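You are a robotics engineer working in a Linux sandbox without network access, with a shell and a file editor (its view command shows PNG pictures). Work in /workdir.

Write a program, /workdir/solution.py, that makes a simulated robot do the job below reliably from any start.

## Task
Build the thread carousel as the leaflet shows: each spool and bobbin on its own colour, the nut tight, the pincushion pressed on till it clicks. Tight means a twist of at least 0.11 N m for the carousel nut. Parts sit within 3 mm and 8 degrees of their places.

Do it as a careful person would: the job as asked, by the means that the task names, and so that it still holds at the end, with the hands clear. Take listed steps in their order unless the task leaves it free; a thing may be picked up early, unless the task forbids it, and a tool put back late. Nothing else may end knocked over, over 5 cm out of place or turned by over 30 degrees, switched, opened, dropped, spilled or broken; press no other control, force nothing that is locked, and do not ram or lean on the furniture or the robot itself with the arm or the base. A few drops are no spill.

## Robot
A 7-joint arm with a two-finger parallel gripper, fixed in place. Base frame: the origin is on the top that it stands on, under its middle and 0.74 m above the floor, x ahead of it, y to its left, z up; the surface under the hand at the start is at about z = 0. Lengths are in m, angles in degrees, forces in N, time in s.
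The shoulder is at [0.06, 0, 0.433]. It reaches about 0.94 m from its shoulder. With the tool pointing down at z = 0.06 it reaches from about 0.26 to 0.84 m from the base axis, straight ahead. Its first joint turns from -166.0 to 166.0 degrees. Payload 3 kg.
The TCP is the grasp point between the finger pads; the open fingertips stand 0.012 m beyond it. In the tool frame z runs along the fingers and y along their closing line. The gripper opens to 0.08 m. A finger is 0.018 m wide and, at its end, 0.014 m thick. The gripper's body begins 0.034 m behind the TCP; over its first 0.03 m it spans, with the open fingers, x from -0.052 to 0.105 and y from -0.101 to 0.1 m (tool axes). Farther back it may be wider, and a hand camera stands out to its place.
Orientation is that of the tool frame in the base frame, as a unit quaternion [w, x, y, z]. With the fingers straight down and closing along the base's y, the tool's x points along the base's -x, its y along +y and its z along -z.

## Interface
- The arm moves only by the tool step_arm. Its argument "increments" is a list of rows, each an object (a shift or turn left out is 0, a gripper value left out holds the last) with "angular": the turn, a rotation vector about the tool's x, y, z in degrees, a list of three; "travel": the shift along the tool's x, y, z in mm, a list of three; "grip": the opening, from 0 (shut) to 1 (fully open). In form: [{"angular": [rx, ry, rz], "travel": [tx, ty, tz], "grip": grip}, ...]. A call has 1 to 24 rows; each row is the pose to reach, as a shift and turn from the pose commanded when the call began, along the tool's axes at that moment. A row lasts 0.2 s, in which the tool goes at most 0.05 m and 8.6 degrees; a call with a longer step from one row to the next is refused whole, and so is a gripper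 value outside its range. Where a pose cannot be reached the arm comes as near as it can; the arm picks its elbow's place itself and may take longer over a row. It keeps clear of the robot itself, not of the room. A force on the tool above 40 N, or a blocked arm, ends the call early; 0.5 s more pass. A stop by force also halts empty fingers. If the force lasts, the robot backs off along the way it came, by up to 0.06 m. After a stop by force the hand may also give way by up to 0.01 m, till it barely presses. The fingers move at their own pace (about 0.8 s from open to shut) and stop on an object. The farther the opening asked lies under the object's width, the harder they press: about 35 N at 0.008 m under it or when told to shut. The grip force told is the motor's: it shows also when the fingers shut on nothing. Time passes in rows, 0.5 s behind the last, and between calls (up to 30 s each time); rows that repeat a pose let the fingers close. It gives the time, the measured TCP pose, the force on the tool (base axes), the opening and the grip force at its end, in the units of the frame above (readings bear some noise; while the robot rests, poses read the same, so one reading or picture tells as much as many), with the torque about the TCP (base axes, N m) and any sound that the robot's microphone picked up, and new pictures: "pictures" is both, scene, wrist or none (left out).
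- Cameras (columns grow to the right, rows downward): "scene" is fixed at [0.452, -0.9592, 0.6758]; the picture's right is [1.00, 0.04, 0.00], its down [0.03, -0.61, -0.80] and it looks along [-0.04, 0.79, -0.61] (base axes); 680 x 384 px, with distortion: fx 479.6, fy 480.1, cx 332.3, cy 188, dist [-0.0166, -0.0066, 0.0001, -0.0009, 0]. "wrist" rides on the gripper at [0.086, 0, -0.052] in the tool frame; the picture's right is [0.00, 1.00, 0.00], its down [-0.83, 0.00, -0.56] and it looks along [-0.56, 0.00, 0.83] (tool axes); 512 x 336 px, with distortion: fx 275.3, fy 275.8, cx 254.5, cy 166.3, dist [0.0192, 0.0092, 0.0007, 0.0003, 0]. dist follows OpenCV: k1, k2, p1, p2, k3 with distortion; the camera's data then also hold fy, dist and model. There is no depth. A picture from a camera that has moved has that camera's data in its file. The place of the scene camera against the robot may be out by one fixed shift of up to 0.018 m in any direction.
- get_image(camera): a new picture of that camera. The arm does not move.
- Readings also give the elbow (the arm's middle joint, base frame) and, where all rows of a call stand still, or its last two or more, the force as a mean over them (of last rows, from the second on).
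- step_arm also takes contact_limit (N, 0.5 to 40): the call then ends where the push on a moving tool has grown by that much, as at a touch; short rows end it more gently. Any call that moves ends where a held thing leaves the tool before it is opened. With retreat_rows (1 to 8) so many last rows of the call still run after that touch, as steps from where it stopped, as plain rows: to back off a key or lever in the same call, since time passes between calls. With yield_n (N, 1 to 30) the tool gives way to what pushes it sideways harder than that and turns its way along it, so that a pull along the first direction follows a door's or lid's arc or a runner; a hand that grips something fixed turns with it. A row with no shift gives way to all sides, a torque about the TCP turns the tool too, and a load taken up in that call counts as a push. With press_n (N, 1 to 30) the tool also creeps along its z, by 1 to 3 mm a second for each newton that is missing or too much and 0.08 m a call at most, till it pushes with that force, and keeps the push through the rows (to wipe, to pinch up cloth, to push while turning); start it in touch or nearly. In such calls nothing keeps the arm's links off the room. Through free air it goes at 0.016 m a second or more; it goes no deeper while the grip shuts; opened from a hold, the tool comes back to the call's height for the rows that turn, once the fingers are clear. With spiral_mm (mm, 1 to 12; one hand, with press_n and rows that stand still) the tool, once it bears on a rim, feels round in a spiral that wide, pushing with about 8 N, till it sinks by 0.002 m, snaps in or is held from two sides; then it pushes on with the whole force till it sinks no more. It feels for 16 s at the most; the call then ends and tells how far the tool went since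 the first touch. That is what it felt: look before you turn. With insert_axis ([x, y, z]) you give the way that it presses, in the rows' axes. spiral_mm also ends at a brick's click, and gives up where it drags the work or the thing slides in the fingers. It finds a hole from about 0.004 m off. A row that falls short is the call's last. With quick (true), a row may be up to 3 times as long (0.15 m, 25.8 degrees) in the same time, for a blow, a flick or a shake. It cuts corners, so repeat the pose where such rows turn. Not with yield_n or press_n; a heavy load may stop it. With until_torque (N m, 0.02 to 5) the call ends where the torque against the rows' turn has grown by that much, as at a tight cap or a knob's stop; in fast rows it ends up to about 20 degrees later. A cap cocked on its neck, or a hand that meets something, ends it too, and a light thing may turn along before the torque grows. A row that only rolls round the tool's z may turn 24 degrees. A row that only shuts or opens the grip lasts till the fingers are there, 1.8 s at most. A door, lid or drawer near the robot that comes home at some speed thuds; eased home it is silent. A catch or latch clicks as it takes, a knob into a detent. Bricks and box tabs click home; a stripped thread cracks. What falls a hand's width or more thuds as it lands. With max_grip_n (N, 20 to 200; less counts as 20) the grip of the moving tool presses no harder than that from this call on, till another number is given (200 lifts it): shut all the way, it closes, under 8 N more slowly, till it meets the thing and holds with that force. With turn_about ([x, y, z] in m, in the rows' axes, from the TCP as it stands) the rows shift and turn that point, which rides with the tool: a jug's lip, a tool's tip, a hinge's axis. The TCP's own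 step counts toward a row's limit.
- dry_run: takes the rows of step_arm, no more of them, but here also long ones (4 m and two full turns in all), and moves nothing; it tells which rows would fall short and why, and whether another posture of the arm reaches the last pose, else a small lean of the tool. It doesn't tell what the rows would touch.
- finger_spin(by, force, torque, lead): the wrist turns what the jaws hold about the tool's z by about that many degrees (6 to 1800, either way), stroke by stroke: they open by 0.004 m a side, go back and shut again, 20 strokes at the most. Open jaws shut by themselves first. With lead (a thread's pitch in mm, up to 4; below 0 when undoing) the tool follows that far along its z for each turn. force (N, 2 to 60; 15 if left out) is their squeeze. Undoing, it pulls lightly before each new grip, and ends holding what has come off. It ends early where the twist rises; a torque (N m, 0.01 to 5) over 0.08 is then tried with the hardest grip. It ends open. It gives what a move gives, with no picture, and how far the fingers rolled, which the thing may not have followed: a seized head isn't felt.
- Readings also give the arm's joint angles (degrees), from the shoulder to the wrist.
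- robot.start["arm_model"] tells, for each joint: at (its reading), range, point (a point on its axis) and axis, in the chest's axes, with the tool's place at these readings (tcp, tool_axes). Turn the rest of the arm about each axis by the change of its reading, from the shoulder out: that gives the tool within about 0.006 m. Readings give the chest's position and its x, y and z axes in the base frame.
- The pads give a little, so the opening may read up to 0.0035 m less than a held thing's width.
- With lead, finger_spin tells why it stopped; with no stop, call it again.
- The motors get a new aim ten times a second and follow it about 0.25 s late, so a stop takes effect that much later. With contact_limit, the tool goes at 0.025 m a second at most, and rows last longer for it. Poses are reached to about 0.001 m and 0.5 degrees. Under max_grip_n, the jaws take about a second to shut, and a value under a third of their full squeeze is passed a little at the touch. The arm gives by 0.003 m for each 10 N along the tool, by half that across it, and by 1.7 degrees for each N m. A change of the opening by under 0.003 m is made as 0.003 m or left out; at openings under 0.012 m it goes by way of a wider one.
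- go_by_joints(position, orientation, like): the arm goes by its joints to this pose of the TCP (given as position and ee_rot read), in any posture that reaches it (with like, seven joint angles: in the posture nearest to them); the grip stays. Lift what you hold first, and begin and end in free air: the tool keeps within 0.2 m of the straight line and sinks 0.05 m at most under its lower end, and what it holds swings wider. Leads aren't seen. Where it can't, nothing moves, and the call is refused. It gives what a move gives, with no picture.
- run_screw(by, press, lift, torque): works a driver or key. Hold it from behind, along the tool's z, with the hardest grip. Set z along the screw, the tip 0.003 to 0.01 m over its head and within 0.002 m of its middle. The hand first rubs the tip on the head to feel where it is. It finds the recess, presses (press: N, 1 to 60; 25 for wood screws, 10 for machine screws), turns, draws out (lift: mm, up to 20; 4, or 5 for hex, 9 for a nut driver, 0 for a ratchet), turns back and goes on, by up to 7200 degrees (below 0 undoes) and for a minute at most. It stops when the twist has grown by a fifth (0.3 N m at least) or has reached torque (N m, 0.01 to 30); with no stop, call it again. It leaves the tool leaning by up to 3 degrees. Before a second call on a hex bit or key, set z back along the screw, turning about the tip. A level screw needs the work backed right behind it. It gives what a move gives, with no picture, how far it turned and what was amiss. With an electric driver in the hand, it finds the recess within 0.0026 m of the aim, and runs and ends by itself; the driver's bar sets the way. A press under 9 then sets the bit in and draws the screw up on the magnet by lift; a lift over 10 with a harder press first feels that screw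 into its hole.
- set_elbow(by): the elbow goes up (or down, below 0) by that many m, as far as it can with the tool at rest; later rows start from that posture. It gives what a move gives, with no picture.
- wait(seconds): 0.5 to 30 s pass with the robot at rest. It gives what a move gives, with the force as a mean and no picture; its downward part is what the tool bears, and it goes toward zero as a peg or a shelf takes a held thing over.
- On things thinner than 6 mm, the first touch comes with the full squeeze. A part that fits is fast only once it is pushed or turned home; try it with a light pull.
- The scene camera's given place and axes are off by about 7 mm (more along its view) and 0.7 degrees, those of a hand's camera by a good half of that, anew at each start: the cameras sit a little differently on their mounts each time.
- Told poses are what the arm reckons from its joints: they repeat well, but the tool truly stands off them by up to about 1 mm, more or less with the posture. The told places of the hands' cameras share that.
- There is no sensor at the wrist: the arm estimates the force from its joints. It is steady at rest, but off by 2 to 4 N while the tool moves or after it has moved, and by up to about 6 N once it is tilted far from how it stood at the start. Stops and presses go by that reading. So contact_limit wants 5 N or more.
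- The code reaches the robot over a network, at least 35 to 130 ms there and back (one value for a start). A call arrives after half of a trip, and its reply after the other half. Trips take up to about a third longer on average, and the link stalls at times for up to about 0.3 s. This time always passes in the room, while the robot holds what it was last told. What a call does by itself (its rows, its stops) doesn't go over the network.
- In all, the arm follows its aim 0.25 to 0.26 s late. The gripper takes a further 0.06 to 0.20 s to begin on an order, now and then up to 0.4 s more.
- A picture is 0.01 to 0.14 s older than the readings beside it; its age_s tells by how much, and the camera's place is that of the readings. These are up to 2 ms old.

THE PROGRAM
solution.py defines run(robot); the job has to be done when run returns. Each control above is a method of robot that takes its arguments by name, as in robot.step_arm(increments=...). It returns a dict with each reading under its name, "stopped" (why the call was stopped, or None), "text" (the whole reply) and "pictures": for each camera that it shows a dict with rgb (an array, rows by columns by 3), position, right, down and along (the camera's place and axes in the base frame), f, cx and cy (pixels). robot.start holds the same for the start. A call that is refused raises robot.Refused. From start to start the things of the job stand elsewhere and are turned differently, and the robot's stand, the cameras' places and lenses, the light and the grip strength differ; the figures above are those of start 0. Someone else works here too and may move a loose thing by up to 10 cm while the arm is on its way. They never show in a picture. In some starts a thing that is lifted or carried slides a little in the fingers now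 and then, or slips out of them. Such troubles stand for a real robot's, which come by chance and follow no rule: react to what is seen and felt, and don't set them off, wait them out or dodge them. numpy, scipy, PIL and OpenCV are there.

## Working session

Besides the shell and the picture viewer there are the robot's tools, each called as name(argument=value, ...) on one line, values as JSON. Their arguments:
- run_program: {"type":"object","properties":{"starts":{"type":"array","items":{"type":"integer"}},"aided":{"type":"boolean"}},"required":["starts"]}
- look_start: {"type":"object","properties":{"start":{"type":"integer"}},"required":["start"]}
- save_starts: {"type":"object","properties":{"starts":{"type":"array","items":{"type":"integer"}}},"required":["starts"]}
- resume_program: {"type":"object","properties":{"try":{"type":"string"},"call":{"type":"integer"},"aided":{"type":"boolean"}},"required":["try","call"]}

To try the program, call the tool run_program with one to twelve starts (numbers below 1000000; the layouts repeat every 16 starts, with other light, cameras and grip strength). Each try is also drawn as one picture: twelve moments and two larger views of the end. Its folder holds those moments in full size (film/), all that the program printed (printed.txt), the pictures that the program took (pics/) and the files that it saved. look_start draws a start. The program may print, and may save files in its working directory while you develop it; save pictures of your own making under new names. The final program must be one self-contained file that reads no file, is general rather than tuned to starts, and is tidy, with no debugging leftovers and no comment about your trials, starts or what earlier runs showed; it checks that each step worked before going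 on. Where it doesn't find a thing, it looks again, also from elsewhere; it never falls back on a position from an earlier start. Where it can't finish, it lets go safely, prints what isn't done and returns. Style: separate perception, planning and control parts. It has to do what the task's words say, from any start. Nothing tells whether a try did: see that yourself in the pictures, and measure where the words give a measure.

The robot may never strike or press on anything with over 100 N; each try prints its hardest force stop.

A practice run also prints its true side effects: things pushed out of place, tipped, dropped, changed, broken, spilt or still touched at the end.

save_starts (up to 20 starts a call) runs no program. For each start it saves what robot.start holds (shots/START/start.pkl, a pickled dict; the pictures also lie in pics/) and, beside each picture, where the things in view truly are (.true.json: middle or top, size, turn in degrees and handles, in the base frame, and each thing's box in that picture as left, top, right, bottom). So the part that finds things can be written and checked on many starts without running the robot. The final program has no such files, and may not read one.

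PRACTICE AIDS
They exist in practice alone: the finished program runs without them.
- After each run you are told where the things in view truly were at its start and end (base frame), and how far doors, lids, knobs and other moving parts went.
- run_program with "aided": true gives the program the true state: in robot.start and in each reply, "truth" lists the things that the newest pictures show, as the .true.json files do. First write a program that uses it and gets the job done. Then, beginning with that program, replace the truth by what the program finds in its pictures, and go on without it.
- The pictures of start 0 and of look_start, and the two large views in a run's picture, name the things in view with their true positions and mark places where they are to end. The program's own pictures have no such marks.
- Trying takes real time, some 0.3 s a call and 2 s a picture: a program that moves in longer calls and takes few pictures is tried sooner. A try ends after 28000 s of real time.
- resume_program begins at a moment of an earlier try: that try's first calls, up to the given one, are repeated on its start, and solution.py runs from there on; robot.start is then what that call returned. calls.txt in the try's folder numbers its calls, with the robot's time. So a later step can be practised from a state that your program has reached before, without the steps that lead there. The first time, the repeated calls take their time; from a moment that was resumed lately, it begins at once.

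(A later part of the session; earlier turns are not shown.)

```bash
cd /workdir; cat src/00_head.py src/10_shapes.py src/20_view.py
```

```text
"""Builds the thread carousel shown on the leaflet.

Perception fits solid models of the parts to the wrist camera's pictures.
Planning chooses grasps and hand poses that the arm reaches and that keep
clear of everything seen. Control moves the arm and feels for contact. The
job at the end of the file takes the leaflet's steps in order and checks each.

Lengths are in metres and angles in degrees unless a name says otherwise.
"""
from contextlib import suppress
from copy import copy
from dataclasses import dataclass, field, replace
from functools import lru_cache
from itertools import islice, product

import cv2
import numpy as np
from scipy.linalg import block_diag
from scipy.sparse.csgraph import dijkstra
from scipy.spatial.transform import Rotation

MM = 0.001
UP = np.array([0.0, 0.0, 1.0])


# =============================================================================
# Geometry
# =============================================================================

def unit(v):
    v = np.asarray(v, float)
    return v / (np.linalg.norm(v, axis=-1, keepdims=True) + 1e-12)


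def norm(v):
    return float(np.linalg.norm(v))


def wrap(angle):
    return (angle + 180.0) % 360.0 - 180.0


def heading(v):
    return float(np.degrees(np.arctan2(v[1], v[0])))


def level(angle):
    """The horizontal unit vector with this heading."""
    return np.array([np.cos(np.radians(angle)), np.sin(np.radians(angle)), 0.0])


def angle_between(a, b):
    return float(np.degrees(np.arccos(np.clip(unit(a) @ unit(b), -1.0, 1.0))))


def rotation(vector):
    """The matrix of a rotation vector in radians."""
    return cv2.Rodrigues(np.asarray(vector, float))[0]


def rotation_vector(matrix):
    return Rotation.from_matrix(matrix).as_rotvec()


def turn(axis, angle):
    return rotation(unit(axis) * np.radians(angle))


def swing(a, b):
    """The smallest rotation that takes direction a to direction b."""
    axis = np.cross(a, b)
    if norm(axis) < 1e-9:
        axis = np.cross(a, [0.6, 0.8, 0.0] if abs(a[2]) > 0.5 else UP)
    return turn(axis, angle_between(a, b))


@dataclass
class Pose:
    p: np.ndarray
    R: np.ndarray = field(default_factory=lambda: np.eye(3))

    def __matmul__(self, other):
        return Pose(self.p + self.R @ other.p, self.R @ other.R)

    @property
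    def axis(self):
        return self.R[:, 2]

    def inverse(self):
        return Pose(-self.R.T @ self.p, self.R.T)

    def world(self, points):
        return np.asarray(points) @ self.R.T + self.p

    def local(self, points):
        return (np.asarray(points) - self.p) @ self.R

    def moved(self, shift):
        return Pose(self.p + shift, self.R)

    def toward(self, other, share):
        way = rotation_vector(self.R.T @ other.R)
        return Pose(self.p + share * (other.p - self.p), self.R @ rotation(share * way))


def tool_axes(yaw, pitch=0.0, roll=0.0):
    """Fingers down, the camera looking along yaw; a positive pitch lifts the camera's side."""
    return (turn(UP, yaw) @ np.diag([-1.0, 1.0, -1.0])
            @ turn([0, 1, 0], pitch) @ turn([1, 0, 0], roll))



YAWS = np.array([turn(UP, angle) for angle in range(0, 360, 10)])

# =============================================================================
# The parts
# =============================================================================

class Body:
    """A convex solid of revolution: circles (radius, height) in mm about a vertical axis."""

    def __init__(self, material, circles, at=(0.0, 0.0), weight=1.0):
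        self.material, self.weight = material, weight
        self.circles = np.array(circles, float) * MM
        self.at = np.array(at, float) * MM


class Spot:
    """A flat circle in mm on a face that looks up (1) or down (-1): a hole, a rim, a colour dot."""

    def __init__(self, material, radius, height, facing=1, at=(0.0, 0.0), weight=1.0):
        self.material, self.facing, self.weight = material, facing, weight
        self.radius, self.height = radius * MM, height * MM
        self.at = np.array(at, float) * MM


class Shape:
    """A part's model. Heights are given from its underside; its frame sits at half height."""

    def __init__(self, bodies, spots=(), reversible=False):
        self.bodies, self.spots, self.reversible = bodies, list(spots), reversible
        self.height = max(b.circles[:, 1].max() for b in bodies)
        self.radius = max(b.circles[:, 0].max() for b in bodies)
        self.reach = np.hypot(self.radius, self.height / 2)
        self.pegs = {}
        inner, outer = [], []
        for body in bodies:
            body.circles[:, 1] -= self.height / 2
            body.points = np.vstack([circle(body.at, r, z) for r, z in body.circles])
            for (r0, z0), (r1, z1) in zip(body.circles[:-1], body.circles[1:]):
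                inner.append([*body.at, min(r0, r1), z0, z1])
            outer.append([*body.at, body.circles[:, 0].max(), *body.circles[[0, -1], 1]])
        for spot in self.spots:
            spot.height -= self.height / 2
            spot.points = circle(spot.at, spot.radius, spot.height)
        # Rows of (x, y, radius, bottom, top): drums that lie inside the part, and that enclose it.
        self.inner, self.outer = np.array(inner), np.array(outer)
        self.points = np.vstack([b.points for b in bodies])
        self.skin = Skin(self)

    def extent(self, cosine):
        """How far the part reaches from its middle in a direction with this cosine to its axis."""
        return abs(cosine) * self.height / 2 + max(1 - cosine ** 2, 0) ** 0.5 * self.radius


class Skin:
    """Points spread over a shape's surface, each with its material and its area along its normal."""

    def __init__(self, shape):
        spacing = np.sqrt(shape.radius * (shape.radius + shape.height) / 40)
        points, areas, materials = [], [], []
        for body in shape.bodies:
            profile = np.vstack([[0, body.circles[0, 1]], body.circles, [0, body.circles[-1, 1]]])
            for start, end in zip(profile[:-1], profile[1:]):
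                count = int(np.ceil(norm(end - start) / spacing))
                wide, rise = (end - start) / count
                for r, z in start + np.outer(np.arange(count) + 0.5, [wide, rise]):
                    n = int(2 * np.pi * r / spacing) + 3
                    ring = circle((0, 0), 1.0, 0.0, n) @ turn(UP, 137.0 * len(points))
                    points.append(r * ring + [*body.at, z])
                    areas.append((rise * ring - wide * UP) * 2 * np.pi * r / n)
                    materials += [body.material] * n
        points, areas, materials = np.vstack(points), np.vstack(areas), np.array(materials, object)
        for spot in shape.spots:
            if spot.material != "rim":
                materials[(np.linalg.norm(points[:, :2] - spot.at, axis=1) < spot.radius)
                          & (np.abs(points[:, 2] - spot.height) < 1.5 * MM)] = spot.material
        probes = points + 0.3 * MM * unit(areas)
        buried = ((np.linalg.norm(probes[:, None, :2] - shape.inner[:, :2], axis=2) < shape.inner[:, 2])
                  & (probes[:, 2:] > shape.inner[:, 3]) & (probes[:, 2:] < shape.inner[:, 4])).any(1)
        keep = ~buried & (materials != "hole")
        self.points, self.areas, self.materials = points[keep], areas[keep], materials[keep]


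def circle(at, radius, height, count=48):
    a = np.linspace(0, 2 * np.pi, count, endpoint=False)
    radius = radius * (1 + (np.pi / count) ** 2 / 3)
    return np.column_stack([at[0] + radius * np.cos(a), at[1] + radius * np.sin(a),
                            np.full(count, height)])


def drum(material, radius, low, high, bevels=(0, 0), **options):
    """A cylinder whose lower and upper edges may be broken."""
    below, above = bevels
    circles = [(radius - below, low), (radius, low + below), (radius, high - above), (radius - above, high)]
    return Body(material, list(dict.fromkeys(circles)), **options)


def spool_shape(colour):
    return Shape([drum("wood", 14.5, 0, 3.7, (0.9, 0)), drum(colour, 13.4, 3.7, 38.3),
                  drum("wood", 14.5, 38.3, 42, (0, 0.9))],
                 [Spot("hole", 3.3, 41.6), Spot("hole", 3.3, 0.4, -1)], reversible=True)


def bobbin_shape(colour):
    return Shape([drum(colour, 10.25, 0, 1, (0.3, 0)), drum(colour, 9.4, 1, 10.7, weight=0.3),
                  drum(colour, 10.25, 10.7, 11.7, (0, 0.3))],
                 [Spot("hole", 2.8, 11.5), Spot("hole", 2.8, 0.2, -1)], reversible=True)


def tier_shape(radius, height, colours, peg_circle, dot, peg, peg_top):
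    plate = 8
    bodies = [drum("wood", radius, 0, plate, (0.5, 0.7)),
              drum("wood", 12.85, plate, height, (0, 0.5), weight=0.5)]
    spots = [Spot("hole", 5.3, height - 0.5, weight=0.5)]
    places = [peg_circle * level(360.0 * k / len(colours))[:2] for k in range(len(colours))]
    for colour, at in zip(colours, places):
        bodies.append(Body("wood", [(peg, plate), (peg, peg_top - 2), (peg - 1, peg_top)], at, 0.5))
        spots.append(Spot(colour, dot, plate, at=at))
    shape = Shape(bodies, spots)
    shape.pegs = {c: np.array([*at, plate - height / 2]) * MM for c, at in zip(colours, places)}
    shape.peg_length = (peg_top - plate) * MM
    return shape


SPOOL_COLOURS = ("red", "orange", "yellow", "green", "blue", "purple")
BOBBIN_COLOURS = ("red", "yellow", "green", "blue")
RING = Shape([drum("brass", 14.9, 0, 8, (0.5, 0.5))],
             [Spot("hole", 5.4, 7.8), Spot("hole", 5.4, 0.2, -1), Spot("rim", 14.5, 8), Spot("rim", 14.5, 0, -1)],
             reversible=True)
SHAPES = {
    "foot": Shape([Body("teal", [(61.5, 0), (62, 0.5), (62, 7), (60, 9.5), (12, 16)]),
                   drum("steel", 4.9, 16, 138), Body("steel", [(3.95, 138), (3.95, 152), (3, 154)])]),
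    "first ring": RING,
    "second ring": RING,
    "large tier": tier_shape(76, 62, SPOOL_COLOURS, 55, 17.75, 3.0, 34),
    "small tier": tier_shape(52, 36, BOBBIN_COLOURS, 36, 13.25, 2.55, 18),
    "dish": Shape([drum("white", 28, 0, 12, (0.6, 0.6))],
                  [Spot("rim", 24.8, 11.6), Spot("rim", 8.85, 11.5), Spot("hole", 5.0, 11.5)]),
    "nut": Shape([drum("brown", 8, 0, 5.5), drum("brown", 15.05, 5.5, 19.5, (0, 0.5)),
                  Body("brown", [(5.85, 19.5), (5.85, 29), (4.8, 30)])], [Spot("hole", 4.3, 0.1, -1)]),
    "pincushion": Shape([drum("brown", 17.8, 0, 11),
                         Body("red", [(16, 11), (21.5, 15), (24.2, 19.5), (25, 24.5), (24, 29.5),
                                      (21, 34.5), (15.5, 38.3), (8, 40), (3, 40.3)])],
                        [Spot("green", 4.8, 40.3)]),
    **{f"{colour} spool": spool_shape(colour) for colour in SPOOL_COLOURS},
    **{f"{colour} bobbin": bobbin_shape(colour) for colour in BOBBIN_COLOURS},
}

# The leaflet's steps, what each part goes onto, and the heights on the post above the foot's sole.
SPOOLS = [f"{colour} spool" for colour in SPOOL_COLOURS]
BOBBINS = [f"{colour} bobbin" for colour in BOBBIN_COLOURS]
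ORDER = ["foot", "first ring", "large tier", *SPOOLS, "second ring", "small tier", *BOBBINS,
         "dish", "nut", "pincushion"]
CARRIERS = {name: "large tier" if name in SPOOLS else "small tier" if name in BOBBINS else "foot"
            for name in ORDER}
FASTENED = ("nut", "pincushion")
KNOB_TOP = 19.5 * MM
STACK = {"first ring": 16 * MM, "large tier": 24 * MM, "second ring": 86 * MM, "small tier": 94 * MM,
         "dish": 130 * MM, "nut": 142.8 * MM, "pincushion": 143.2 * MM + KNOB_TOP}
# The faces of the carousel that a fallen part may lie on, above each one's own underside.
DECKS = {"foot": 12 * MM, "large tier": 8 * MM, "small tier": 8 * MM, "dish": 6 * MM}

# The work board and what stands round it, as boxes (x0, x1, y0, y1, z0, z1) in mm.
# The mat's frame lies on the table under its middle, with y toward the leaflet.
MAT = np.array([-350, 350, -150, 150, 0, 8]) * MM
RACK = np.array([104, 321, -121, -89, 8, 18]) * MM
RACK_PINS = [np.array([x - 3, x + 3, -107, -102, 18, 27]) * MM for x in (131, 186, 241, 296)]
WALL = np.array([-1500, 1500, 420, 900, 0, 2000]) * MM
# The leaflet's frame: x along its lower edge, y up the sheet, z out of its face.
LEAFLET = np.array([-210, 210, 0, 303, -6, 0]) * MM
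# Its darkest drawings, as discs (x, y, radius) in mm.
DRAWINGS = [(-151, 52, 8), (-51, 50, 12), (50, 79, 8), (50, 35, 23), (150, 47, 35), (-110, 88, 6),
            (-13, 88, 6), (-171, 112, 10), (-133, 112, 10), (-51, 132, 21), (50, 123, 18),
            (-151, 207, 15), (-51, 205, 20), (50, 220, 22), (150, 220, 24)]
LEAFLET_LEAN = 61.5
LEAFLET_PLACE = np.array([-15, 203, 2]) * MM

# The robot: its plate and trunk in the base frame, the hand in the tool frame.
ROBOT_BODY = np.array([[-200, 146, -132, 216, 67, 101], [-110, 145, -95, 95, 100, 520],
                       [-115, 115, -115, 115, 0, 67]]) * MM
HAND = np.array([[-25, 25, -101, 101, -50, -34], [-32, 32, -104, 104, -105, -50],
                 [-52, -32, -20, 20, -88, -46], [32, 85, -7, 7, -102, -64],
                 [-36, 36, -104, -40, -150, -105], [-15, 15, 40, 104, -125, -105]]) * MM
FINGER = np.array([[-9, 9, 0, 14, -9, 12], [-10.5, 10.5, 3, 22, -22, -9],
                   [-10.5, 10.5, 0, 28, -34, -22]]) * MM
CAMERA = Pose(np.array([86.3, 0, -52]) * MM,
              np.array([[0, -0.8264, -0.5631], [1, 0, 0], [0, -0.5631, 0.8264]]))
CAMERA_CASE = np.array([-16, 16, -14, 14, -27, 0]) * MM
FULL_OPENING = 0.08


def finger_boxes(opening):
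    right = FINGER + np.array([0, 0, 1, 1, 0, 0]) * opening / 2
    return np.vstack([right, right[:, [0, 1, 3, 2, 4, 5]] * [1, 1, -1, -1, 1, 1]])


def corners(box):
    return np.array([[x, y, z] for x in box[:2] for y in box[2:4] for z in box[4:]])


# =============================================================================
# Perception: pictures
# =============================================================================

class Camera:
    """What is learnt about one camera: how it truly sits on its mount, and what it sees as white."""

    def __init__(self):
        self.mount = Pose(np.zeros(3))
        self.white = np.ones(3, np.float32)


class View:
    """One picture with its geometry. For the hand's camera, the tool's pose and opening are given."""

    def __init__(self, picture, camera, tool=None, opening=None):
        self.camera, self.tool = camera, tool
        self.rgb = np.asarray(picture["rgb"])
        self.size = np.array(self.rgb.shape[1::-1])
        u, _, vt = np.linalg.svd(np.column_stack([picture[k] for k in ("right", "down", "along")]))
        self.told = tool @ CAMERA if tool else Pose(np.array(picture["position"], float), u @ vt)
        self.f = np.array([picture["f"], picture.get("fy", picture["f"])])
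        self.centre = np.array([picture["cx"], picture["cy"]])
        self.dist = np.array(picture.get("dist", np.zeros(5)), float)
        self.smooth = cv2.GaussianBlur(self.rgb.astype(np.float32) / 255, (0, 0), 0.6)
        self.cache = {}
        self.open = np.zeros(self.rgb.shape[:2], np.uint8)
        self.open[2:-2, 2:-2] = 1
        if tool:
            for box in finger_boxes(opening):
                outward = [0, 0, 0, 2 * MM, 0, 0] if box[3] > 0 else [0, 0, -2 * MM, 0, 0, 0]
                self.fill(self.open, self.tool.world(corners(box + outward)), 0)

    @property
    def pose(self):
        return self.told @ self.camera.mount

    def project(self, points):
        q = self.pose.local(points)
        xy = q[..., :2] / np.maximum(q[..., 2:], 1e-3)
        x, y = xy[..., 0], xy[..., 1]
        r2 = np.minimum(x * x + y * y, 3.0)
        k1, k2, p1, p2, k3 = self.dist
        bend = np.stack([2 * p1 * x * y + p2 * (r2 + 2 * x * x),
                         2 * p2 * x * y + p1 * (r2 + 2 * y * y)], -1)
        radial = 1 + r2 * (k1 + r2 * (k2 + r2 * k3))
        return np.clip((xy * radial[..., None] + bend) * self.f + self.centre, -1e4, 1e4)

    def rays(self, pixels):
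        xy = cv2.undistortPoints(((np.reshape(pixels, (-1, 1, 2)) - self.centre) / self.f),
                                 np.eye(3), self.dist)[:, 0]
        return unit(np.column_stack([xy, np.ones(len(xy))])) @ self.pose.R.T

    def at_height(self, pixels, z):
        """Where the pixels' rays come down to this height."""
        rays, eye = self.rays(pixels), self.pose.p
        return eye + rays * (z - eye[2]) / np.minimum(rays[:, 2:], -0.05)

    def fill(self, mask, points, value):
        """Paints the outline of a convex thing."""
        points = points[self.pose.local(points)[:, 2] > 0.01]
        if len(points) > 2:
            hull = cv2.convexHull(self.project(points).astype(np.float32))
            cv2.fillConvexPoly(mask, np.int32(hull * 16), value, cv2.LINE_8, 4)

    def shows(self, pixels):
        at = np.clip(np.rint(pixels).astype(int), 0, self.size - 1)
        return self.open[at[..., 1], at[..., 0]] > 0

    def sample(self, image, pixels):
        pixels = np.asarray(pixels, np.float32)
        flat = pixels.reshape(-1, pixels.shape[-2], 2)
        values = cv2.remap(image, flat, None, cv2.INTER_LINEAR, borderMode=cv2.BORDER_REPLICATE)
        return values.reshape(pixels.shape[:-1] + image.shape[2:])

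    def channels(self):
        """Lightness and two colour differences, in which edges are measured."""
        if "channels" not in self.cache:
            mix = np.array([[1 / 3, 1 / 3, 1 / 3], [1, -1, 0], [0.5, 0.5, -1]], np.float32)
            self.cache["channels"] = self.smooth @ mix.T
        return self.cache["channels"]
```

```bash
cd /workdir; cat src/25_fit.py src/30_board.py src/35_find.py
```

```text
# =============================================================================
# Perception: fitting a part's model to edges
# =============================================================================

def hidden_by(drums, points, eye):
    """Which points a row of drums hides from the eye, all in the drums' frame."""
    way = eye - points
    offset = points[:, None, :2] - drums[:, :2]
    a = (way[:, :2] ** 2).sum(1)[:, None] + 1e-12
    b = (offset * way[:, None, :2]).sum(2)
    square = b * b - a * ((offset ** 2).sum(2) - (drums[:, 2] - 0.25 * MM) ** 2)
    root = np.sqrt(np.maximum(square, 0))
    rise = np.where(np.abs(way[:, 2:]) < 1e-9, 1e-9, way[:, 2:])
    low, high = ((drums[:, k] + pad - points[:, 2:]) / rise for k, pad in ((3, 1e-4), (4, -1e-4)))
    enter = np.maximum(np.maximum((-b - root) / a, np.minimum(low, high)), 0)
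    leave = np.minimum(np.minimum((-b + root) / a, np.maximum(low, high)), 1)
    return ((square > 0) & (leave > enter)).any(1)


def hidden_by_box(box, points, eye):
    way = eye - points
    way = np.where(np.abs(way) < 1e-9, 1e-9, way)
    low, high = (box[::2] - points) / way, (box[1::2] - points) / way
    return np.minimum(low, high).max(1).clip(0.003) < np.maximum(low, high).min(1).clip(None, 1)


def in_front(view, shape, pose, others):
    """Those of the other things, parts or boxes, that may hide some of this one."""
    eye = view.pose.p
    way = unit(pose.p - eye)
    found = [other for other in others if not isinstance(other[0], Shape)]
    for other, other_pose in (other for other in others if isinstance(other[0], Shape)):
        along = np.clip((other_pose.p - eye) @ way, 0, norm(pose.p - eye) + shape.reach)
        if norm(other_pose.p - eye - along * way) < shape.reach + other.reach:
            found.append((other, other_pose))
    return found


def unhidden(view, points, others):
    eye = view.pose.p
    seen = view.pose.local(points)[:, 2] > 0.02
    for other, pose in others:
        if isinstance(other, Shape):
            seen &= ~hidden_by(other.outer, pose.local(points), pose.local(eye))
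        else:
            seen &= ~hidden_by_box(other, pose.local(points), pose.local(eye))
    return seen


@dataclass
class Outline:
    """Samples along a model's visible edges in one picture."""
    points: np.ndarray
    pixels: np.ndarray
    normals: np.ndarray
    weights: np.ndarray
    pieces: np.ndarray
    share: float


def outline(shape, pose, view, others=(), spacing=2.0):
    eye = pose.local(view.pose.p)
    runs, all_pieces = [], shape.bodies + shape.spots
    for index, piece in enumerate(all_pieces):
        if isinstance(piece, Spot) and unit(eye - [*piece.at, piece.height])[2] * piece.facing < 0.2:
            continue
        pixels = view.project(pose.world(piece.points)).astype(np.float32)
        hull = cv2.convexHull(pixels, returnPoints=False)[:, 0]
        hull = np.append(hull, hull[0])
        sides = np.diff(pixels[hull], axis=0)
        lengths = np.hypot(*sides.T) + 1e-6
        ends = np.cumsum(lengths)
        count = int(np.clip(ends[-1] / spacing, 6, 300))
        at = (np.arange(count) + 0.5) * ends[-1] / count
        side = np.searchsorted(ends, at)
        rest = ((ends[side] - at) / lengths[side])[:, None]
        runs.append((piece.points[hull[side]] * rest + piece.points[hull[side + 1]] * (1 - rest),
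                     sides[side][:, ::-1] * [1, -1] / lengths[side, None],
                     np.full(count, piece.weight), np.full(count, index)))
    points, normals, weights, pieces = (np.concatenate(column) for column in zip(*runs))
    sunk = np.array([piece.facing * 0.6 * MM if isinstance(piece, Spot) else 0.0 for piece in all_pieces])
    own = ~hidden_by(shape.inner, points + np.outer(sunk[pieces], UP), eye)
    points = pose.world(points)
    pixels = view.project(points)
    keep = own & unhidden(view, points, others)
    keep &= view.shows(pixels + 2 * normals) & view.shows(pixels - 2 * normals)
    return Outline(points[keep], pixels[keep], normals[keep], weights[keep], pieces[keep],
                   keep.sum() / max(own.sum(), 1))


def find_edges(view, edge, spread):
    """For each sample, how far along its normal the likeliest edge lies, and how strong it is."""
    steps = np.arange(-int(2.5 * spread + 2), int(2.5 * spread + 2) + 0.1, 0.5)
    pixels = edge.pixels[:, None] + steps[:, None] * edge.normals[:, None]
    profile = view.sample(view.channels(), pixels)
    slope = np.linalg.norm(profile[:, 2:] - profile[:, :-2], axis=2) * view.shows(pixels)[:, 1:-1]
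    middle, steps = slope[:, 1:-1], steps[2:-2]
    peaks = (middle >= slope[:, :-2]) & (middle > slope[:, 2:])
    merit = np.sqrt(middle) * peaks * np.exp(-0.5 * (steps / spread) ** 2)
    best, row = merit.argmax(1), np.arange(len(merit))
    before, top, after = (slope[row, best + k] for k in range(3))
    fine = 0.25 * np.clip((before - after) / np.minimum(before - 2 * top + after, -1e-9), -2, 2)
    return steps[best] + fine, top * (merit[row, best] > 0)


def edge_equations(shape, pose, view, others, spread):
    """Offsets in pixels, their weights, and how they follow the part's and the camera's motion."""
    edge = outline(shape, pose, view, others)
    if len(edge.points) < 8:
        return np.zeros(0), np.zeros(0), np.zeros((0, 12))
    offsets, strengths = find_edges(view, edge, spread)
    camera = view.pose
    q = camera.local(edge.points)
    scaled = edge.normals * view.f / q[:, 2:]
    slope = np.column_stack([scaled, -(scaled * q[:, :2]).sum(1) / q[:, 2]])
    turned = slope @ camera.R.T
    jacobian = np.hstack([turned, cross(edge.points - pose.p, turned), -slope, -cross(q, slope)])
    weights = edge.weights * strengths ** 2 / (strengths ** 2 + 0.03 ** 2)
    return offsets, weights / (1 + (2 * offsets / spread) ** 2), jacobian


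def fit(shape, pose, views, others=(), spreads=(3, 2.5, 2, 1.5, 1.2, 1.2), slack=(5, 5, 5, 20, 20, 20),
        prior=None, frame=np.eye(3), calibrate=False):
    """Refines a pose. It is drawn to the prior, with a slack in mm and degrees on the frame's axes."""
    prior = prior or pose
    near = [in_front(view, shape, pose, others) for view in views]
    loose = np.concatenate([np.multiply(slack[:3], MM), np.radians(slack[3:]), [0.005] * 3, [0.01] * 3])
    axes = block_diag(frame, frame, np.eye(6))
    stiffness = axes @ np.diag(4 / loose ** 2) @ axes.T
    camera = views[0].camera
    size = 12 if calibrate else 6
    for spread in spreads:
        offsets, weights, jacobian = (np.concatenate(column) for column in zip(
            *[edge_equations(shape, pose, view, front, spread) for view, front in zip(views, near)]))
        tilt = rotation_vector(swing(prior.axis, pose.axis))
        astray = np.concatenate([pose.p - prior.p, tilt, camera.mount.p, rotation_vector(camera.mount.R)])
        if not shape.pegs:
            jacobian[:, 3:6] -= np.outer(jacobian[:, 3:6] @ pose.axis, pose.axis)
        normal = jacobian.T @ (jacobian * weights[:, None]) + stiffness
        pull = jacobian.T @ (weights * offsets) - stiffness @ astray
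        step = np.linalg.solve(normal[:size, :size], pull[:size])
        pose = Pose(pose.p + step[:3], rotation(step[3:6]) @ pose.R)
        if calibrate:
            camera.mount = camera.mount @ Pose(step[6:9], rotation(step[9:]))
    return pose

# =============================================================================
# Perception: the mat and the leaflet
# =============================================================================

def brightest_colour(view):
    """The tint of the pale surfaces that fill most of a wide view."""
    pixels = view.smooth[view.open > 0][::7]
    pale = pixels[(pixels.max(1) < 0.97) & (pixels.min(1) > 0.7 * pixels.max(1))]
    pale = pale[pale.sum(1) >= np.median(pale.sum(1))]
    return np.median(pale / pale.mean(1, keepdims=True), axis=0)


def mat_likeness(view):
    """1 where a pixel looks like the grey-green mat, -1 where it looks like the pale table."""
    rgb = cv2.GaussianBlur(view.smooth, (0, 0), 1.0) / view.camera.white + 0.02
    green, blue = np.log(rgb[..., 1] / rgb[..., 0]), np.log(rgb[..., 1] / rgb[..., 2])
    light = rgb.mean(2)
    burnt_out = view.smooth.max(2) > 0.93
    mat = (green > 0.05) & (blue > -0.1) & (blue < 0.35) & (light > 0.15) & ~burnt_out
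    table = (np.abs(green) < 0.05) & (np.abs(blue) < 0.12) & (light > 0.4) | burnt_out
    return (mat.astype(np.float32) - table) * view.open


def on_plane(view, image, points):
    """The image as it lies on a grid of points, zero where the view does not reach."""
    pixels = view.project(points)
    return view.sample(image, pixels) * (view.shows(pixels) & (view.pose.local(points)[..., 2] > 0.05))


def locate_mat(views, near, span, turns, cell):
    """The mat's pose in the arm's reach, within span of the pose near and at one of the turns."""
    length, width = np.rint(2 * MAT[[1, 3]] / cell / 2).astype(int) * 2
    border = 2 * int(np.ceil(0.012 / cell))
    x, y = np.meshgrid(*(np.arange(-n, n) * cell + cell / 2
                         for n in (int((span + 0.4) / cell), int((span + 0.2) / cell))))
    images = [mat_likeness(view) for view in views]
    best = (-np.inf, None)
    for angle in turns:
        frame = near @ Pose(np.zeros(3), turn(UP, angle))
        grid = frame.world(np.dstack([x, y, np.full_like(x, MAT[5])]))
        votes = sum(on_plane(view, image, grid) for view, image in zip(views, images))
        votes = np.clip(votes, -1, 1).astype(np.float32)
        inside, wider = (cv2.boxFilter(votes, -1, (length + k, width + k), normalize=False,
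                                       borderType=cv2.BORDER_CONSTANT) for k in (0, border))
        merit = (2 * inside - wider) / (length * width) * (np.hypot(grid[..., 0], grid[..., 1]) < 0.78)
        at = np.unravel_index(merit.argmax(), merit.shape)
        if merit[at] > best[0]:
            best = (merit[at], frame @ Pose(np.array([x[at] - cell / 2, y[at] - cell / 2, 0.0])))
    return best[1] if best[0] > 0.25 else None


def leaflet_pose(mat, along=0.0, back=0.0, twist=0.0):
    return mat @ Pose(LEAFLET_PLACE + [along, back, 0], turn(UP, twist) @ turn([1, 0, 0], LEAFLET_LEAN))


def ink(view, width, blur):
    """How much darker each pixel is than the paper within about this many pixels."""
    light = view.smooth.min(2)
    paper = cv2.morphologyEx(light, cv2.MORPH_CLOSE, np.ones((width, width)))
    depth = np.minimum((paper - light) / (paper + 0.05), 0.08 if width < 10 else 0.6) * view.open
    return cv2.GaussianBlur(depth.astype(np.float32), (0, 0), blur)


def locate_leaflet(views, mat):
    """Matches the darkest drawings on the sheet, then the grid that frames its twelve panels."""
    x, y = (c.ravel() for c in np.meshgrid(np.arange(-195, 200, 10), np.arange(15, 270, 10)))
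    drawn = np.max([np.clip(0.5 + (r - np.hypot(x - u, y - v)) / 10, 0, 1) for u, v, r in DRAWINGS], axis=0)
    drawings = (np.column_stack([x, y, 0 * x]) * MM, drawn - 1.3 * drawn.mean())
    lines = [(x, y, 1, 0) for x in range(-200, 201, 100) for y in range(20, 270, 14)]
    lines += [(x, y, 0, 1) for x in range(-190, 200, 20) for y in (10, 97, 184, 271)]
    on, across = (np.pad(np.array(lines)[:, k:k + 2], ((0, 0), (0, 1))) for k in (0, 2))
    grid = (np.vstack([on, on + 4 * across, on - 4 * across]) * MM, np.repeat([1, -0.5, -0.5], len(on)))
    best = np.zeros(3)
    for (probes, weights), width, blur, spans, counts in (
            (drawings, 61, 2.0, (0.16, 0.05, 8), (33, 11, 5)), (drawings, 61, 1.0, (0.009, 0.009, 3), (7, 7, 7)),
            (grid, 5, 0.8, (0.004, 0.004, 1), (7, 7, 5))):
        images = [ink(view, width, blur) for view in views]
        along, back, twists = (middle + span * np.linspace(-1, 1, count)
                               for middle, span, count in zip(best, spans, counts))
        shifts = np.array([(a, b) for a in along for b in back])
        found = []
        for twist in twists:
            points = leaflet_pose(mat, twist=twist).world(probes) + (shifts @ mat.R[:, :2].T)[:, None]
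            merit = sum(on_plane(view, image, points) for view, image in zip(views, images)) @ weights
            found.append((merit.max(), *shifts[merit.argmax()], twist))
        best = np.array(max(found)[1:])
    return leaflet_pose(mat, *best)

# =============================================================================
# Perception: finding parts by their colours
# =============================================================================

# Hue and its half width in degrees, then the ranges of saturation and of brightness.
PAINTS = {
    "red": (0, 8, 0.30, 1, 0, 2), "orange": (21, 5, 0.33, 1, 0, 2), "yellow": (51, 8, 0.29, 1, 0, 2),
    "green": (128, 20, 0.16, 1, 0, 2), "blue": (-133, 12, 0.18, 1, 0, 2),
    "purple": (-80, 20, 0.13, 1, 0, 2), "wood": (44, 17, 0.07, 0.22, 0.3, 2),
    "brass": (44, 8, 0.16, 0.31, 0.2, 2), "teal": (182, 18, 0.055, 0.15, 0, 0.6),
    "brown": (19, 9, 0.11, 0.33, 0, 0.6), "white": (30, 60, 0, 0.055, 0.45, 2),
}
LEADING_PAINT = {"foot": "teal", "ring": "brass", "tier": "wood", "dish": "white", "nut": "brown",
                 "pincushion": "red"}


def leading_paint(name):
    return LEADING_PAINT.get(name.split()[-1], name.split()[0])


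def hues(view):
    """Hue, saturation and brightness of each pixel, with the camera's tint taken out."""
    if "hues" not in view.cache:
        r, g, b = np.moveaxis(view.smooth / view.camera.white, 2, 0)
        u, v = r - (g + b) / 2, 0.866 * (g - b)
        view.cache["hues"] = (np.degrees(np.arctan2(v, u)), np.hypot(u, v) / (r + g + b + 0.06),
                              np.maximum(np.maximum(r, g), b))
    return view.cache["hues"]


def busyness(view):
    """0 on plain surfaces and straight edges, 1 where edges run several ways, as on a small part."""
    if "busy" not in view.cache:
        light = np.log(view.smooth.mean(2) + 0.15)
        dx, dy = (cv2.Sobel(light, cv2.CV_32F, *order, scale=1 / 8) for order in ((1, 0), (0, 1)))
        blur = 0.005 * view.f[0] / max(view.pose.p[2], 0.1)
        a, b, c = (cv2.GaussianBlur(m, (0, 0), blur) for m in (dx * dx, dx * dy, dy * dy))
        weaker = np.sqrt(np.maximum((a + c) / 2 - np.hypot((a - c) / 2, b), 0))
        view.cache["busy"] = np.clip((weaker - 0.005) / 0.008, 0, 1)
    return view.cache["busy"]


def likeness(view, paint):
    """1 where a pixel has this paint, -1 where it has not, 0 where it is too dark to tell."""
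    if paint not in PAINTS:
        return np.zeros(view.open.shape, np.float32)
    if paint not in view.cache:
        hue, saturation, value = hues(view)
        middle, half, weak, strong, dark, bright = PAINTS[paint]
        off_hue = (np.abs(wrap(hue - middle)) - half) / (0.4 * half + 2)
        if paint == "white":
            off_hue = np.minimum(off_hue, (saturation - 0.015) / 0.01)
        off = np.max([off_hue, (weak - saturation) / (0.4 * weak + 0.01), (saturation - strong) / 0.06,
                      (dark - value) / 0.15, (value - bright) / 0.15], axis=0)
        share = np.clip(1 - off, 0, 1)
        if paint == "white":
            share *= busyness(view)
        if paint in ("brass", "wood"):
            glare = np.clip((view.smooth[..., :2].min(2) - 0.9) / 0.05, 0, 1) * busyness(view)
            share = np.maximum(share, 0.8 * glare)
        view.cache[paint] = ((2 * share - 1) * np.clip((value - 0.05) / 0.1, 0, 1)).astype(np.float32)
    return view.cache[paint]


def unexplained(view, world, *without):
    """1 for the pixels that show neither the leaflet, the robot nor a part already placed."""
    mask = view.open.copy()
    view.fill(mask, world.leaflet.world(corners(LEAFLET)), 0)
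    for box in ROBOT_BODY:
        view.fill(mask, corners(box), 0)
    for shape, pose in world.others(*without):
        for body in shape.bodies:
            view.fill(mask, pose.world(body.points), 0)
    return cv2.erode(mask, np.ones((3, 3), np.uint8)).astype(np.float32)


def paint_scores(shape, p, R, views, masks, others=()):
    """For many poses, the area whose colours agree less the area that does not, and the area seen."""
    skin = shape.skin
    points = p[:, None] + skin.points @ R.transpose(0, 2, 1)
    agreeing, seen = np.zeros((2, len(p)))
    for view, mask in zip(views, masks):
        toward = np.einsum("hi,hij->hj", unit(view.pose.p - p), R)
        areas = np.maximum(toward @ skin.areas.T, 0) * min(1.0, 0.35 / norm(view.pose.p - p[0]))
        at = np.clip(np.rint(view.project(points)).astype(int), 0, view.size - 1)
        at = at[..., 1] * view.size[0] + at[..., 0]
        areas *= mask.ravel()[at] * unhidden(view, points.reshape(-1, 3), in_front(
            view, shape, Pose(p[0]), others)).reshape(at.shape)
        for paint in set(skin.materials) & set(PAINTS):
            own = skin.materials == paint
            agreeing += (areas[:, own] * likeness(view, paint).ravel()[at[:, own]]).sum(1)
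            seen += areas[:, own].sum(1)
    return agreeing / shape.reach ** 2, seen / shape.reach ** 2


def edge_score(shape, pose, views, others):
    """The share of the model's outline that lies on edges in the pictures."""
    found = total = 0.0
    for view in views:
        edge = outline(shape, pose, view, in_front(view, shape, pose, others))
        if len(edge.points) >= 8:
            offsets, strengths = find_edges(view, edge, 1.5)
            found += edge.weights @ (np.exp(-(offsets / 1.2) ** 2) * np.minimum(strengths / 0.04, 1))
            total += edge.weights.sum()
    return found / (total + 10)


def attitudes(shape):
    """The ways in which a part may lie, and how unusual each is."""
    if shape.pegs:
        return np.array([turn(UP, a) for a in range(0, 360, 15)]), np.zeros(24)
    tilts = [(0, 1, 0.0), (18, 6, 0.06), (38, 10, 0.08), (64, 12, 0.12), (90, 24, 0.03)]
    if shape.radius > 0.04:
        tilts = tilts[:1]
    elif shape is SHAPES["nut"]:
        tilts += [(134, 12, 0.03)]
    found = [(turn(level(a), tilt), oddness) for tilt, count, oddness in tilts
             for a in np.arange(count) * 360 / count if not (shape.reversible and tilt == 90 and a >= 180)]
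    return np.array([R for R, _ in found]), np.array([oddness for _, oddness in found])


def resting_height(world, shape, p, R):
    """How high the middle of the part lies when it touches the ground, for many poses."""
    rim = shape.points[::4] @ R.transpose(0, 2, 1)
    return (world.ground(p[:, None] + rim) - rim[..., 2]).max(1)


def settled(world, shape, pose):
    """The pose squarely standing or lying on the ground that is near this one, if any is."""
    tilt = angle_between(pose.axis, UP)
    if 25 < tilt < 70 or 110 < tilt < 160:
        return None
    axis = unit(pose.axis * [1, 1, 0]) if 70 <= tilt <= 110 else UP * np.sign(pose.axis[2])
    R = swing(pose.axis, axis) @ pose.R
    rise = -(shape.points @ R[2]).min()
    grounds = world.ground(pose.p + circle((0, 0), 0.003, 0.0, 6))
    return Pose(np.array([*pose.p[:2], rise + grounds[np.abs(grounds + rise - pose.p[2]).argmin()]]), R)


def leaning(world, shape, pose):
    """The pose of a standing part that has tipped off an edge of the mat or the rack, if it would."""
    R = np.array([turn(axis, angle) for axis in world.mat.R.T[:2] for angle in range(-42, 43, 2)])
    R = R @ swing(pose.axis, UP) @ pose.R
    heights = resting_height(world, shape, np.tile(pose.p, (len(R), 1)), R)
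    best = heights.argmin()
    return Pose(np.array([*pose.p[:2], heights[best]]), R[best]) if R[best, 2, 2] < 0.9999 else None


@dataclass
class Sighting:
    """A pose with the shares of its colours and edges that agree, and how much of it was seen."""
    pose: Pose
    paint: float = 0.0
    edges: float = 0.0
    seen: float = 0.0
    square: bool = False

    @property
    def merit(self):
        return (self.paint + 3 * self.edges + 0.2 * self.square) * self.seen / (self.seen + 0.3)

    @property
    def sure(self):
        return self.paint > 0.0 and self.paint + 2 * self.edges > 1.3 and self.seen > 0.4

    @property
    def sharp(self):
        """Sure by its outline too, so that a tier's colour dot cannot pass for it."""
        return self.sure and self.edges > 0.5


def best_of(sightings):
    return max(sightings, key=lambda sighting: sighting.merit, default=None)


class Finder:
    """Looks for one part in some views, among the other parts of the world."""

    def __init__(self, world, name, views, aloft=False):
        """A part that is aloft, in the hand or on the carousel, may show in front of the others."""
        self.world, self.name, self.shape = world.without(name), name, SHAPES[name]
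        self.views, self.others = views, world.screens(name)
        self.masks = [view.open if aloft else unexplained(view, world, name) for view in views]

    def best_views(self, pose, count=5):
        """The views that show most of the part from nearest, with their masks."""
        points = pose.world(self.shape.skin.points[::5])
        worth = [(view.shows(view.project(points)) & (view.pose.local(points)[:, 2] > 0.03)).mean() ** 2
                 / norm(view.pose.p - pose.p) for view in self.views]
        chosen = [k for k in np.argsort(worth)[::-1][:count] if worth[k] > 0.1]
        return [self.views[k] for k in chosen], [self.masks[k] for k in chosen]

    def judge(self, pose, square=False):
        views, masks = self.best_views(pose)
        agreeing, seen = paint_scores(self.shape, pose.p[None], pose.R[None], views, masks, self.others)
        return Sighting(pose, agreeing[0] / (seen[0] + 1e-6),
                        edge_score(self.shape, pose, views, self.others), seen[0], square)

    def fitted(self, pose, slack, frame=np.eye(3), rough=3 * MM):
        """Fits the edges, which may at first be off by about rough."""
        views, _ = self.best_views(pose)
        if not views:
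            return pose
        first = max(2.0, rough * views[0].f[0] / norm(views[0].pose.p - pose.p))
        spreads = np.geomspace(first, 1.2, 6 + int(first / 3))
        return fit(self.shape, pose, views, self.others, spreads, slack, frame=frame)

    def refine(self, guess):
        """Fits the part freely and as squarely at rest, and takes what suits the pictures better."""
        free = self.fitted(guess, (5, 5, 5, 20, 20, 20))
        found = [self.judge(free)]
        for pose in (settled(self.world, self.shape, guess), settled(self.world, self.shape, free)):
            if pose and not any(norm(pose.p - s.pose.p) < 1.5 * MM and s.square for s in found):
                pose = self.fitted(pose, (5, 5, 0.15, 0.02, 0.02, 20))
                rest = resting_height(self.world, self.shape, pose.p[None], pose.R[None])[0]
                found.append(self.judge(pose, square=abs(rest - pose.p[2]) < 2 * MM))
        tipped = free.axis[2] > 0.7 and leaning(self.world, self.shape, free)
        if tipped:
            found.append(self.judge(self.fitted(tipped, (5, 5, 2, 5, 5, 20))))
        best = best_of(found)
        if self.shape.reversible and best.pose.axis[2] < 0:
            best.pose = best.pose @ Pose(np.zeros(3), turn([1, 0, 0], 180))
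        return best

    def places(self, middle, half_sizes, count):
        """Points where the part's leading paint gathers, in a rectangle in line with the mat."""
        cell = 0.004
        x, y = np.meshgrid(*(np.arange(-half, half, cell) for half in half_sizes))
        grid = middle.p + np.dstack([x, y, 0 * x]) @ self.world.mat.R.T
        grid[..., 2] = min(self.shape.height / 2, 0.008) + np.maximum(self.world.ground(grid), MAT[5])
        blur = 0.45 * self.shape.radius / cell
        votes, seen = np.zeros((2, *x.shape), np.float32)
        for view, mask in zip(self.views, self.masks):
            paint = np.maximum(likeness(view, leading_paint(self.name)), 0)
            votes += on_plane(view, paint * mask, grid)
            seen += on_plane(view, mask, grid)
        votes = cv2.GaussianBlur(votes, (0, 0), blur) / (cv2.GaussianBlur(seen, (0, 0), blur) + 0.5)
        peaks = (votes >= cv2.dilate(votes, np.ones((5, 5)))) & (votes > max(0.03, 0.3 * votes.max()))
        return grid[peaks][np.argsort(-votes[peaks])[:count]]

    def guesses(self, place, count):
        """The poses near a place whose colours agree best, in unlike attitudes."""
        views, masks = self.best_views(Pose(place), 4)
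        axes, oddness = attitudes(self.shape)
        p = np.tile(place, (len(axes), 1))
        ring = np.vstack([np.zeros(3), circle((0, 0), 1.0, 0.0, 7)])
        R = np.repeat(axes, len(ring), axis=0)
        for step in np.geomspace(0.004 + 0.4 * self.shape.radius, 0.0015, 5 + int(self.shape.radius / 0.02)):
            tried = (p[:, None] + step * ring).reshape(-1, 3)
            tried[:, 2] = resting_height(self.world, self.shape, tried, R)
            scores = paint_scores(self.shape, tried, R, views, masks)[0].reshape(len(axes), -1)
            p = tried.reshape(len(axes), -1, 3)[np.arange(len(axes)), scores.argmax(1)]
        scores = scores.max(1) - oddness * np.abs(scores).max()
        chosen = []
        for k in np.argsort(-scores):
            if scores[k] > 0 and all(angle_between(axes[k, :, 2], pose.axis) > 24 for pose in chosen):
                chosen.append(Pose(p[k], axes[k]))
        return chosen[:count]

    def improve(self, sighting):
        """Where the edges agree poorly, starts afresh from other attitudes on the same spot."""
        if sighting is None or sighting.edges > 0.72 or sighting.paint < -0.2:
            return sighting
        pose = sighting.pose
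        if self.shape.radius > 0.04:
            sole = Pose(self.shape.height / 2 * UP)
            stand = (pose @ sole.inverse()).p
            starts = [Pose(stand, R @ swing(pose.axis, UP) @ pose.R) @ sole for R in [np.eye(3)] + [
                turn(level(a), tilt) for tilt in (3, 6.5) for a in range(0, 360, 45)]]
        else:
            R = attitudes(self.shape)[0]
            heights = resting_height(self.world, self.shape, np.tile(pose.p, (len(R), 1)), R)
            starts = [Pose(np.array([*pose.p[:2], (z + pose.p[2]) / 2]), axes) for z, axes in zip(heights, R)]
        views, _ = self.best_views(pose, 3)
        spread = max(2.0, 2 * MM * views[0].f[0] / norm(views[0].pose.p - pose.p)) if views else 0
        tried = [fit(self.shape, start, views, self.others, (spread, spread, 2)) for start in starts if views]
        tried.sort(key=lambda p: -edge_score(self.shape, p, views, self.others))
        return best_of([sighting] + [self.refine(start) for start in tried[:3]])

    def search(self, middle, half_sizes):
        """The best sighting within a rectangle round the pose middle, or None."""
        guesses = [self.guesses(place, 3) for place in self.places(middle, half_sizes, 4)]
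        firsts = [(self.refine(poses[0]), poses[1:]) for poses in guesses if poses]
        least = 0.7 * max((first.merit for first, _ in firsts), default=0)
        return self.improve(best_of([first for first, _ in firsts] + [
            self.refine(pose) for first, rest in firsts if first.merit >= least for pose in rest]))
```

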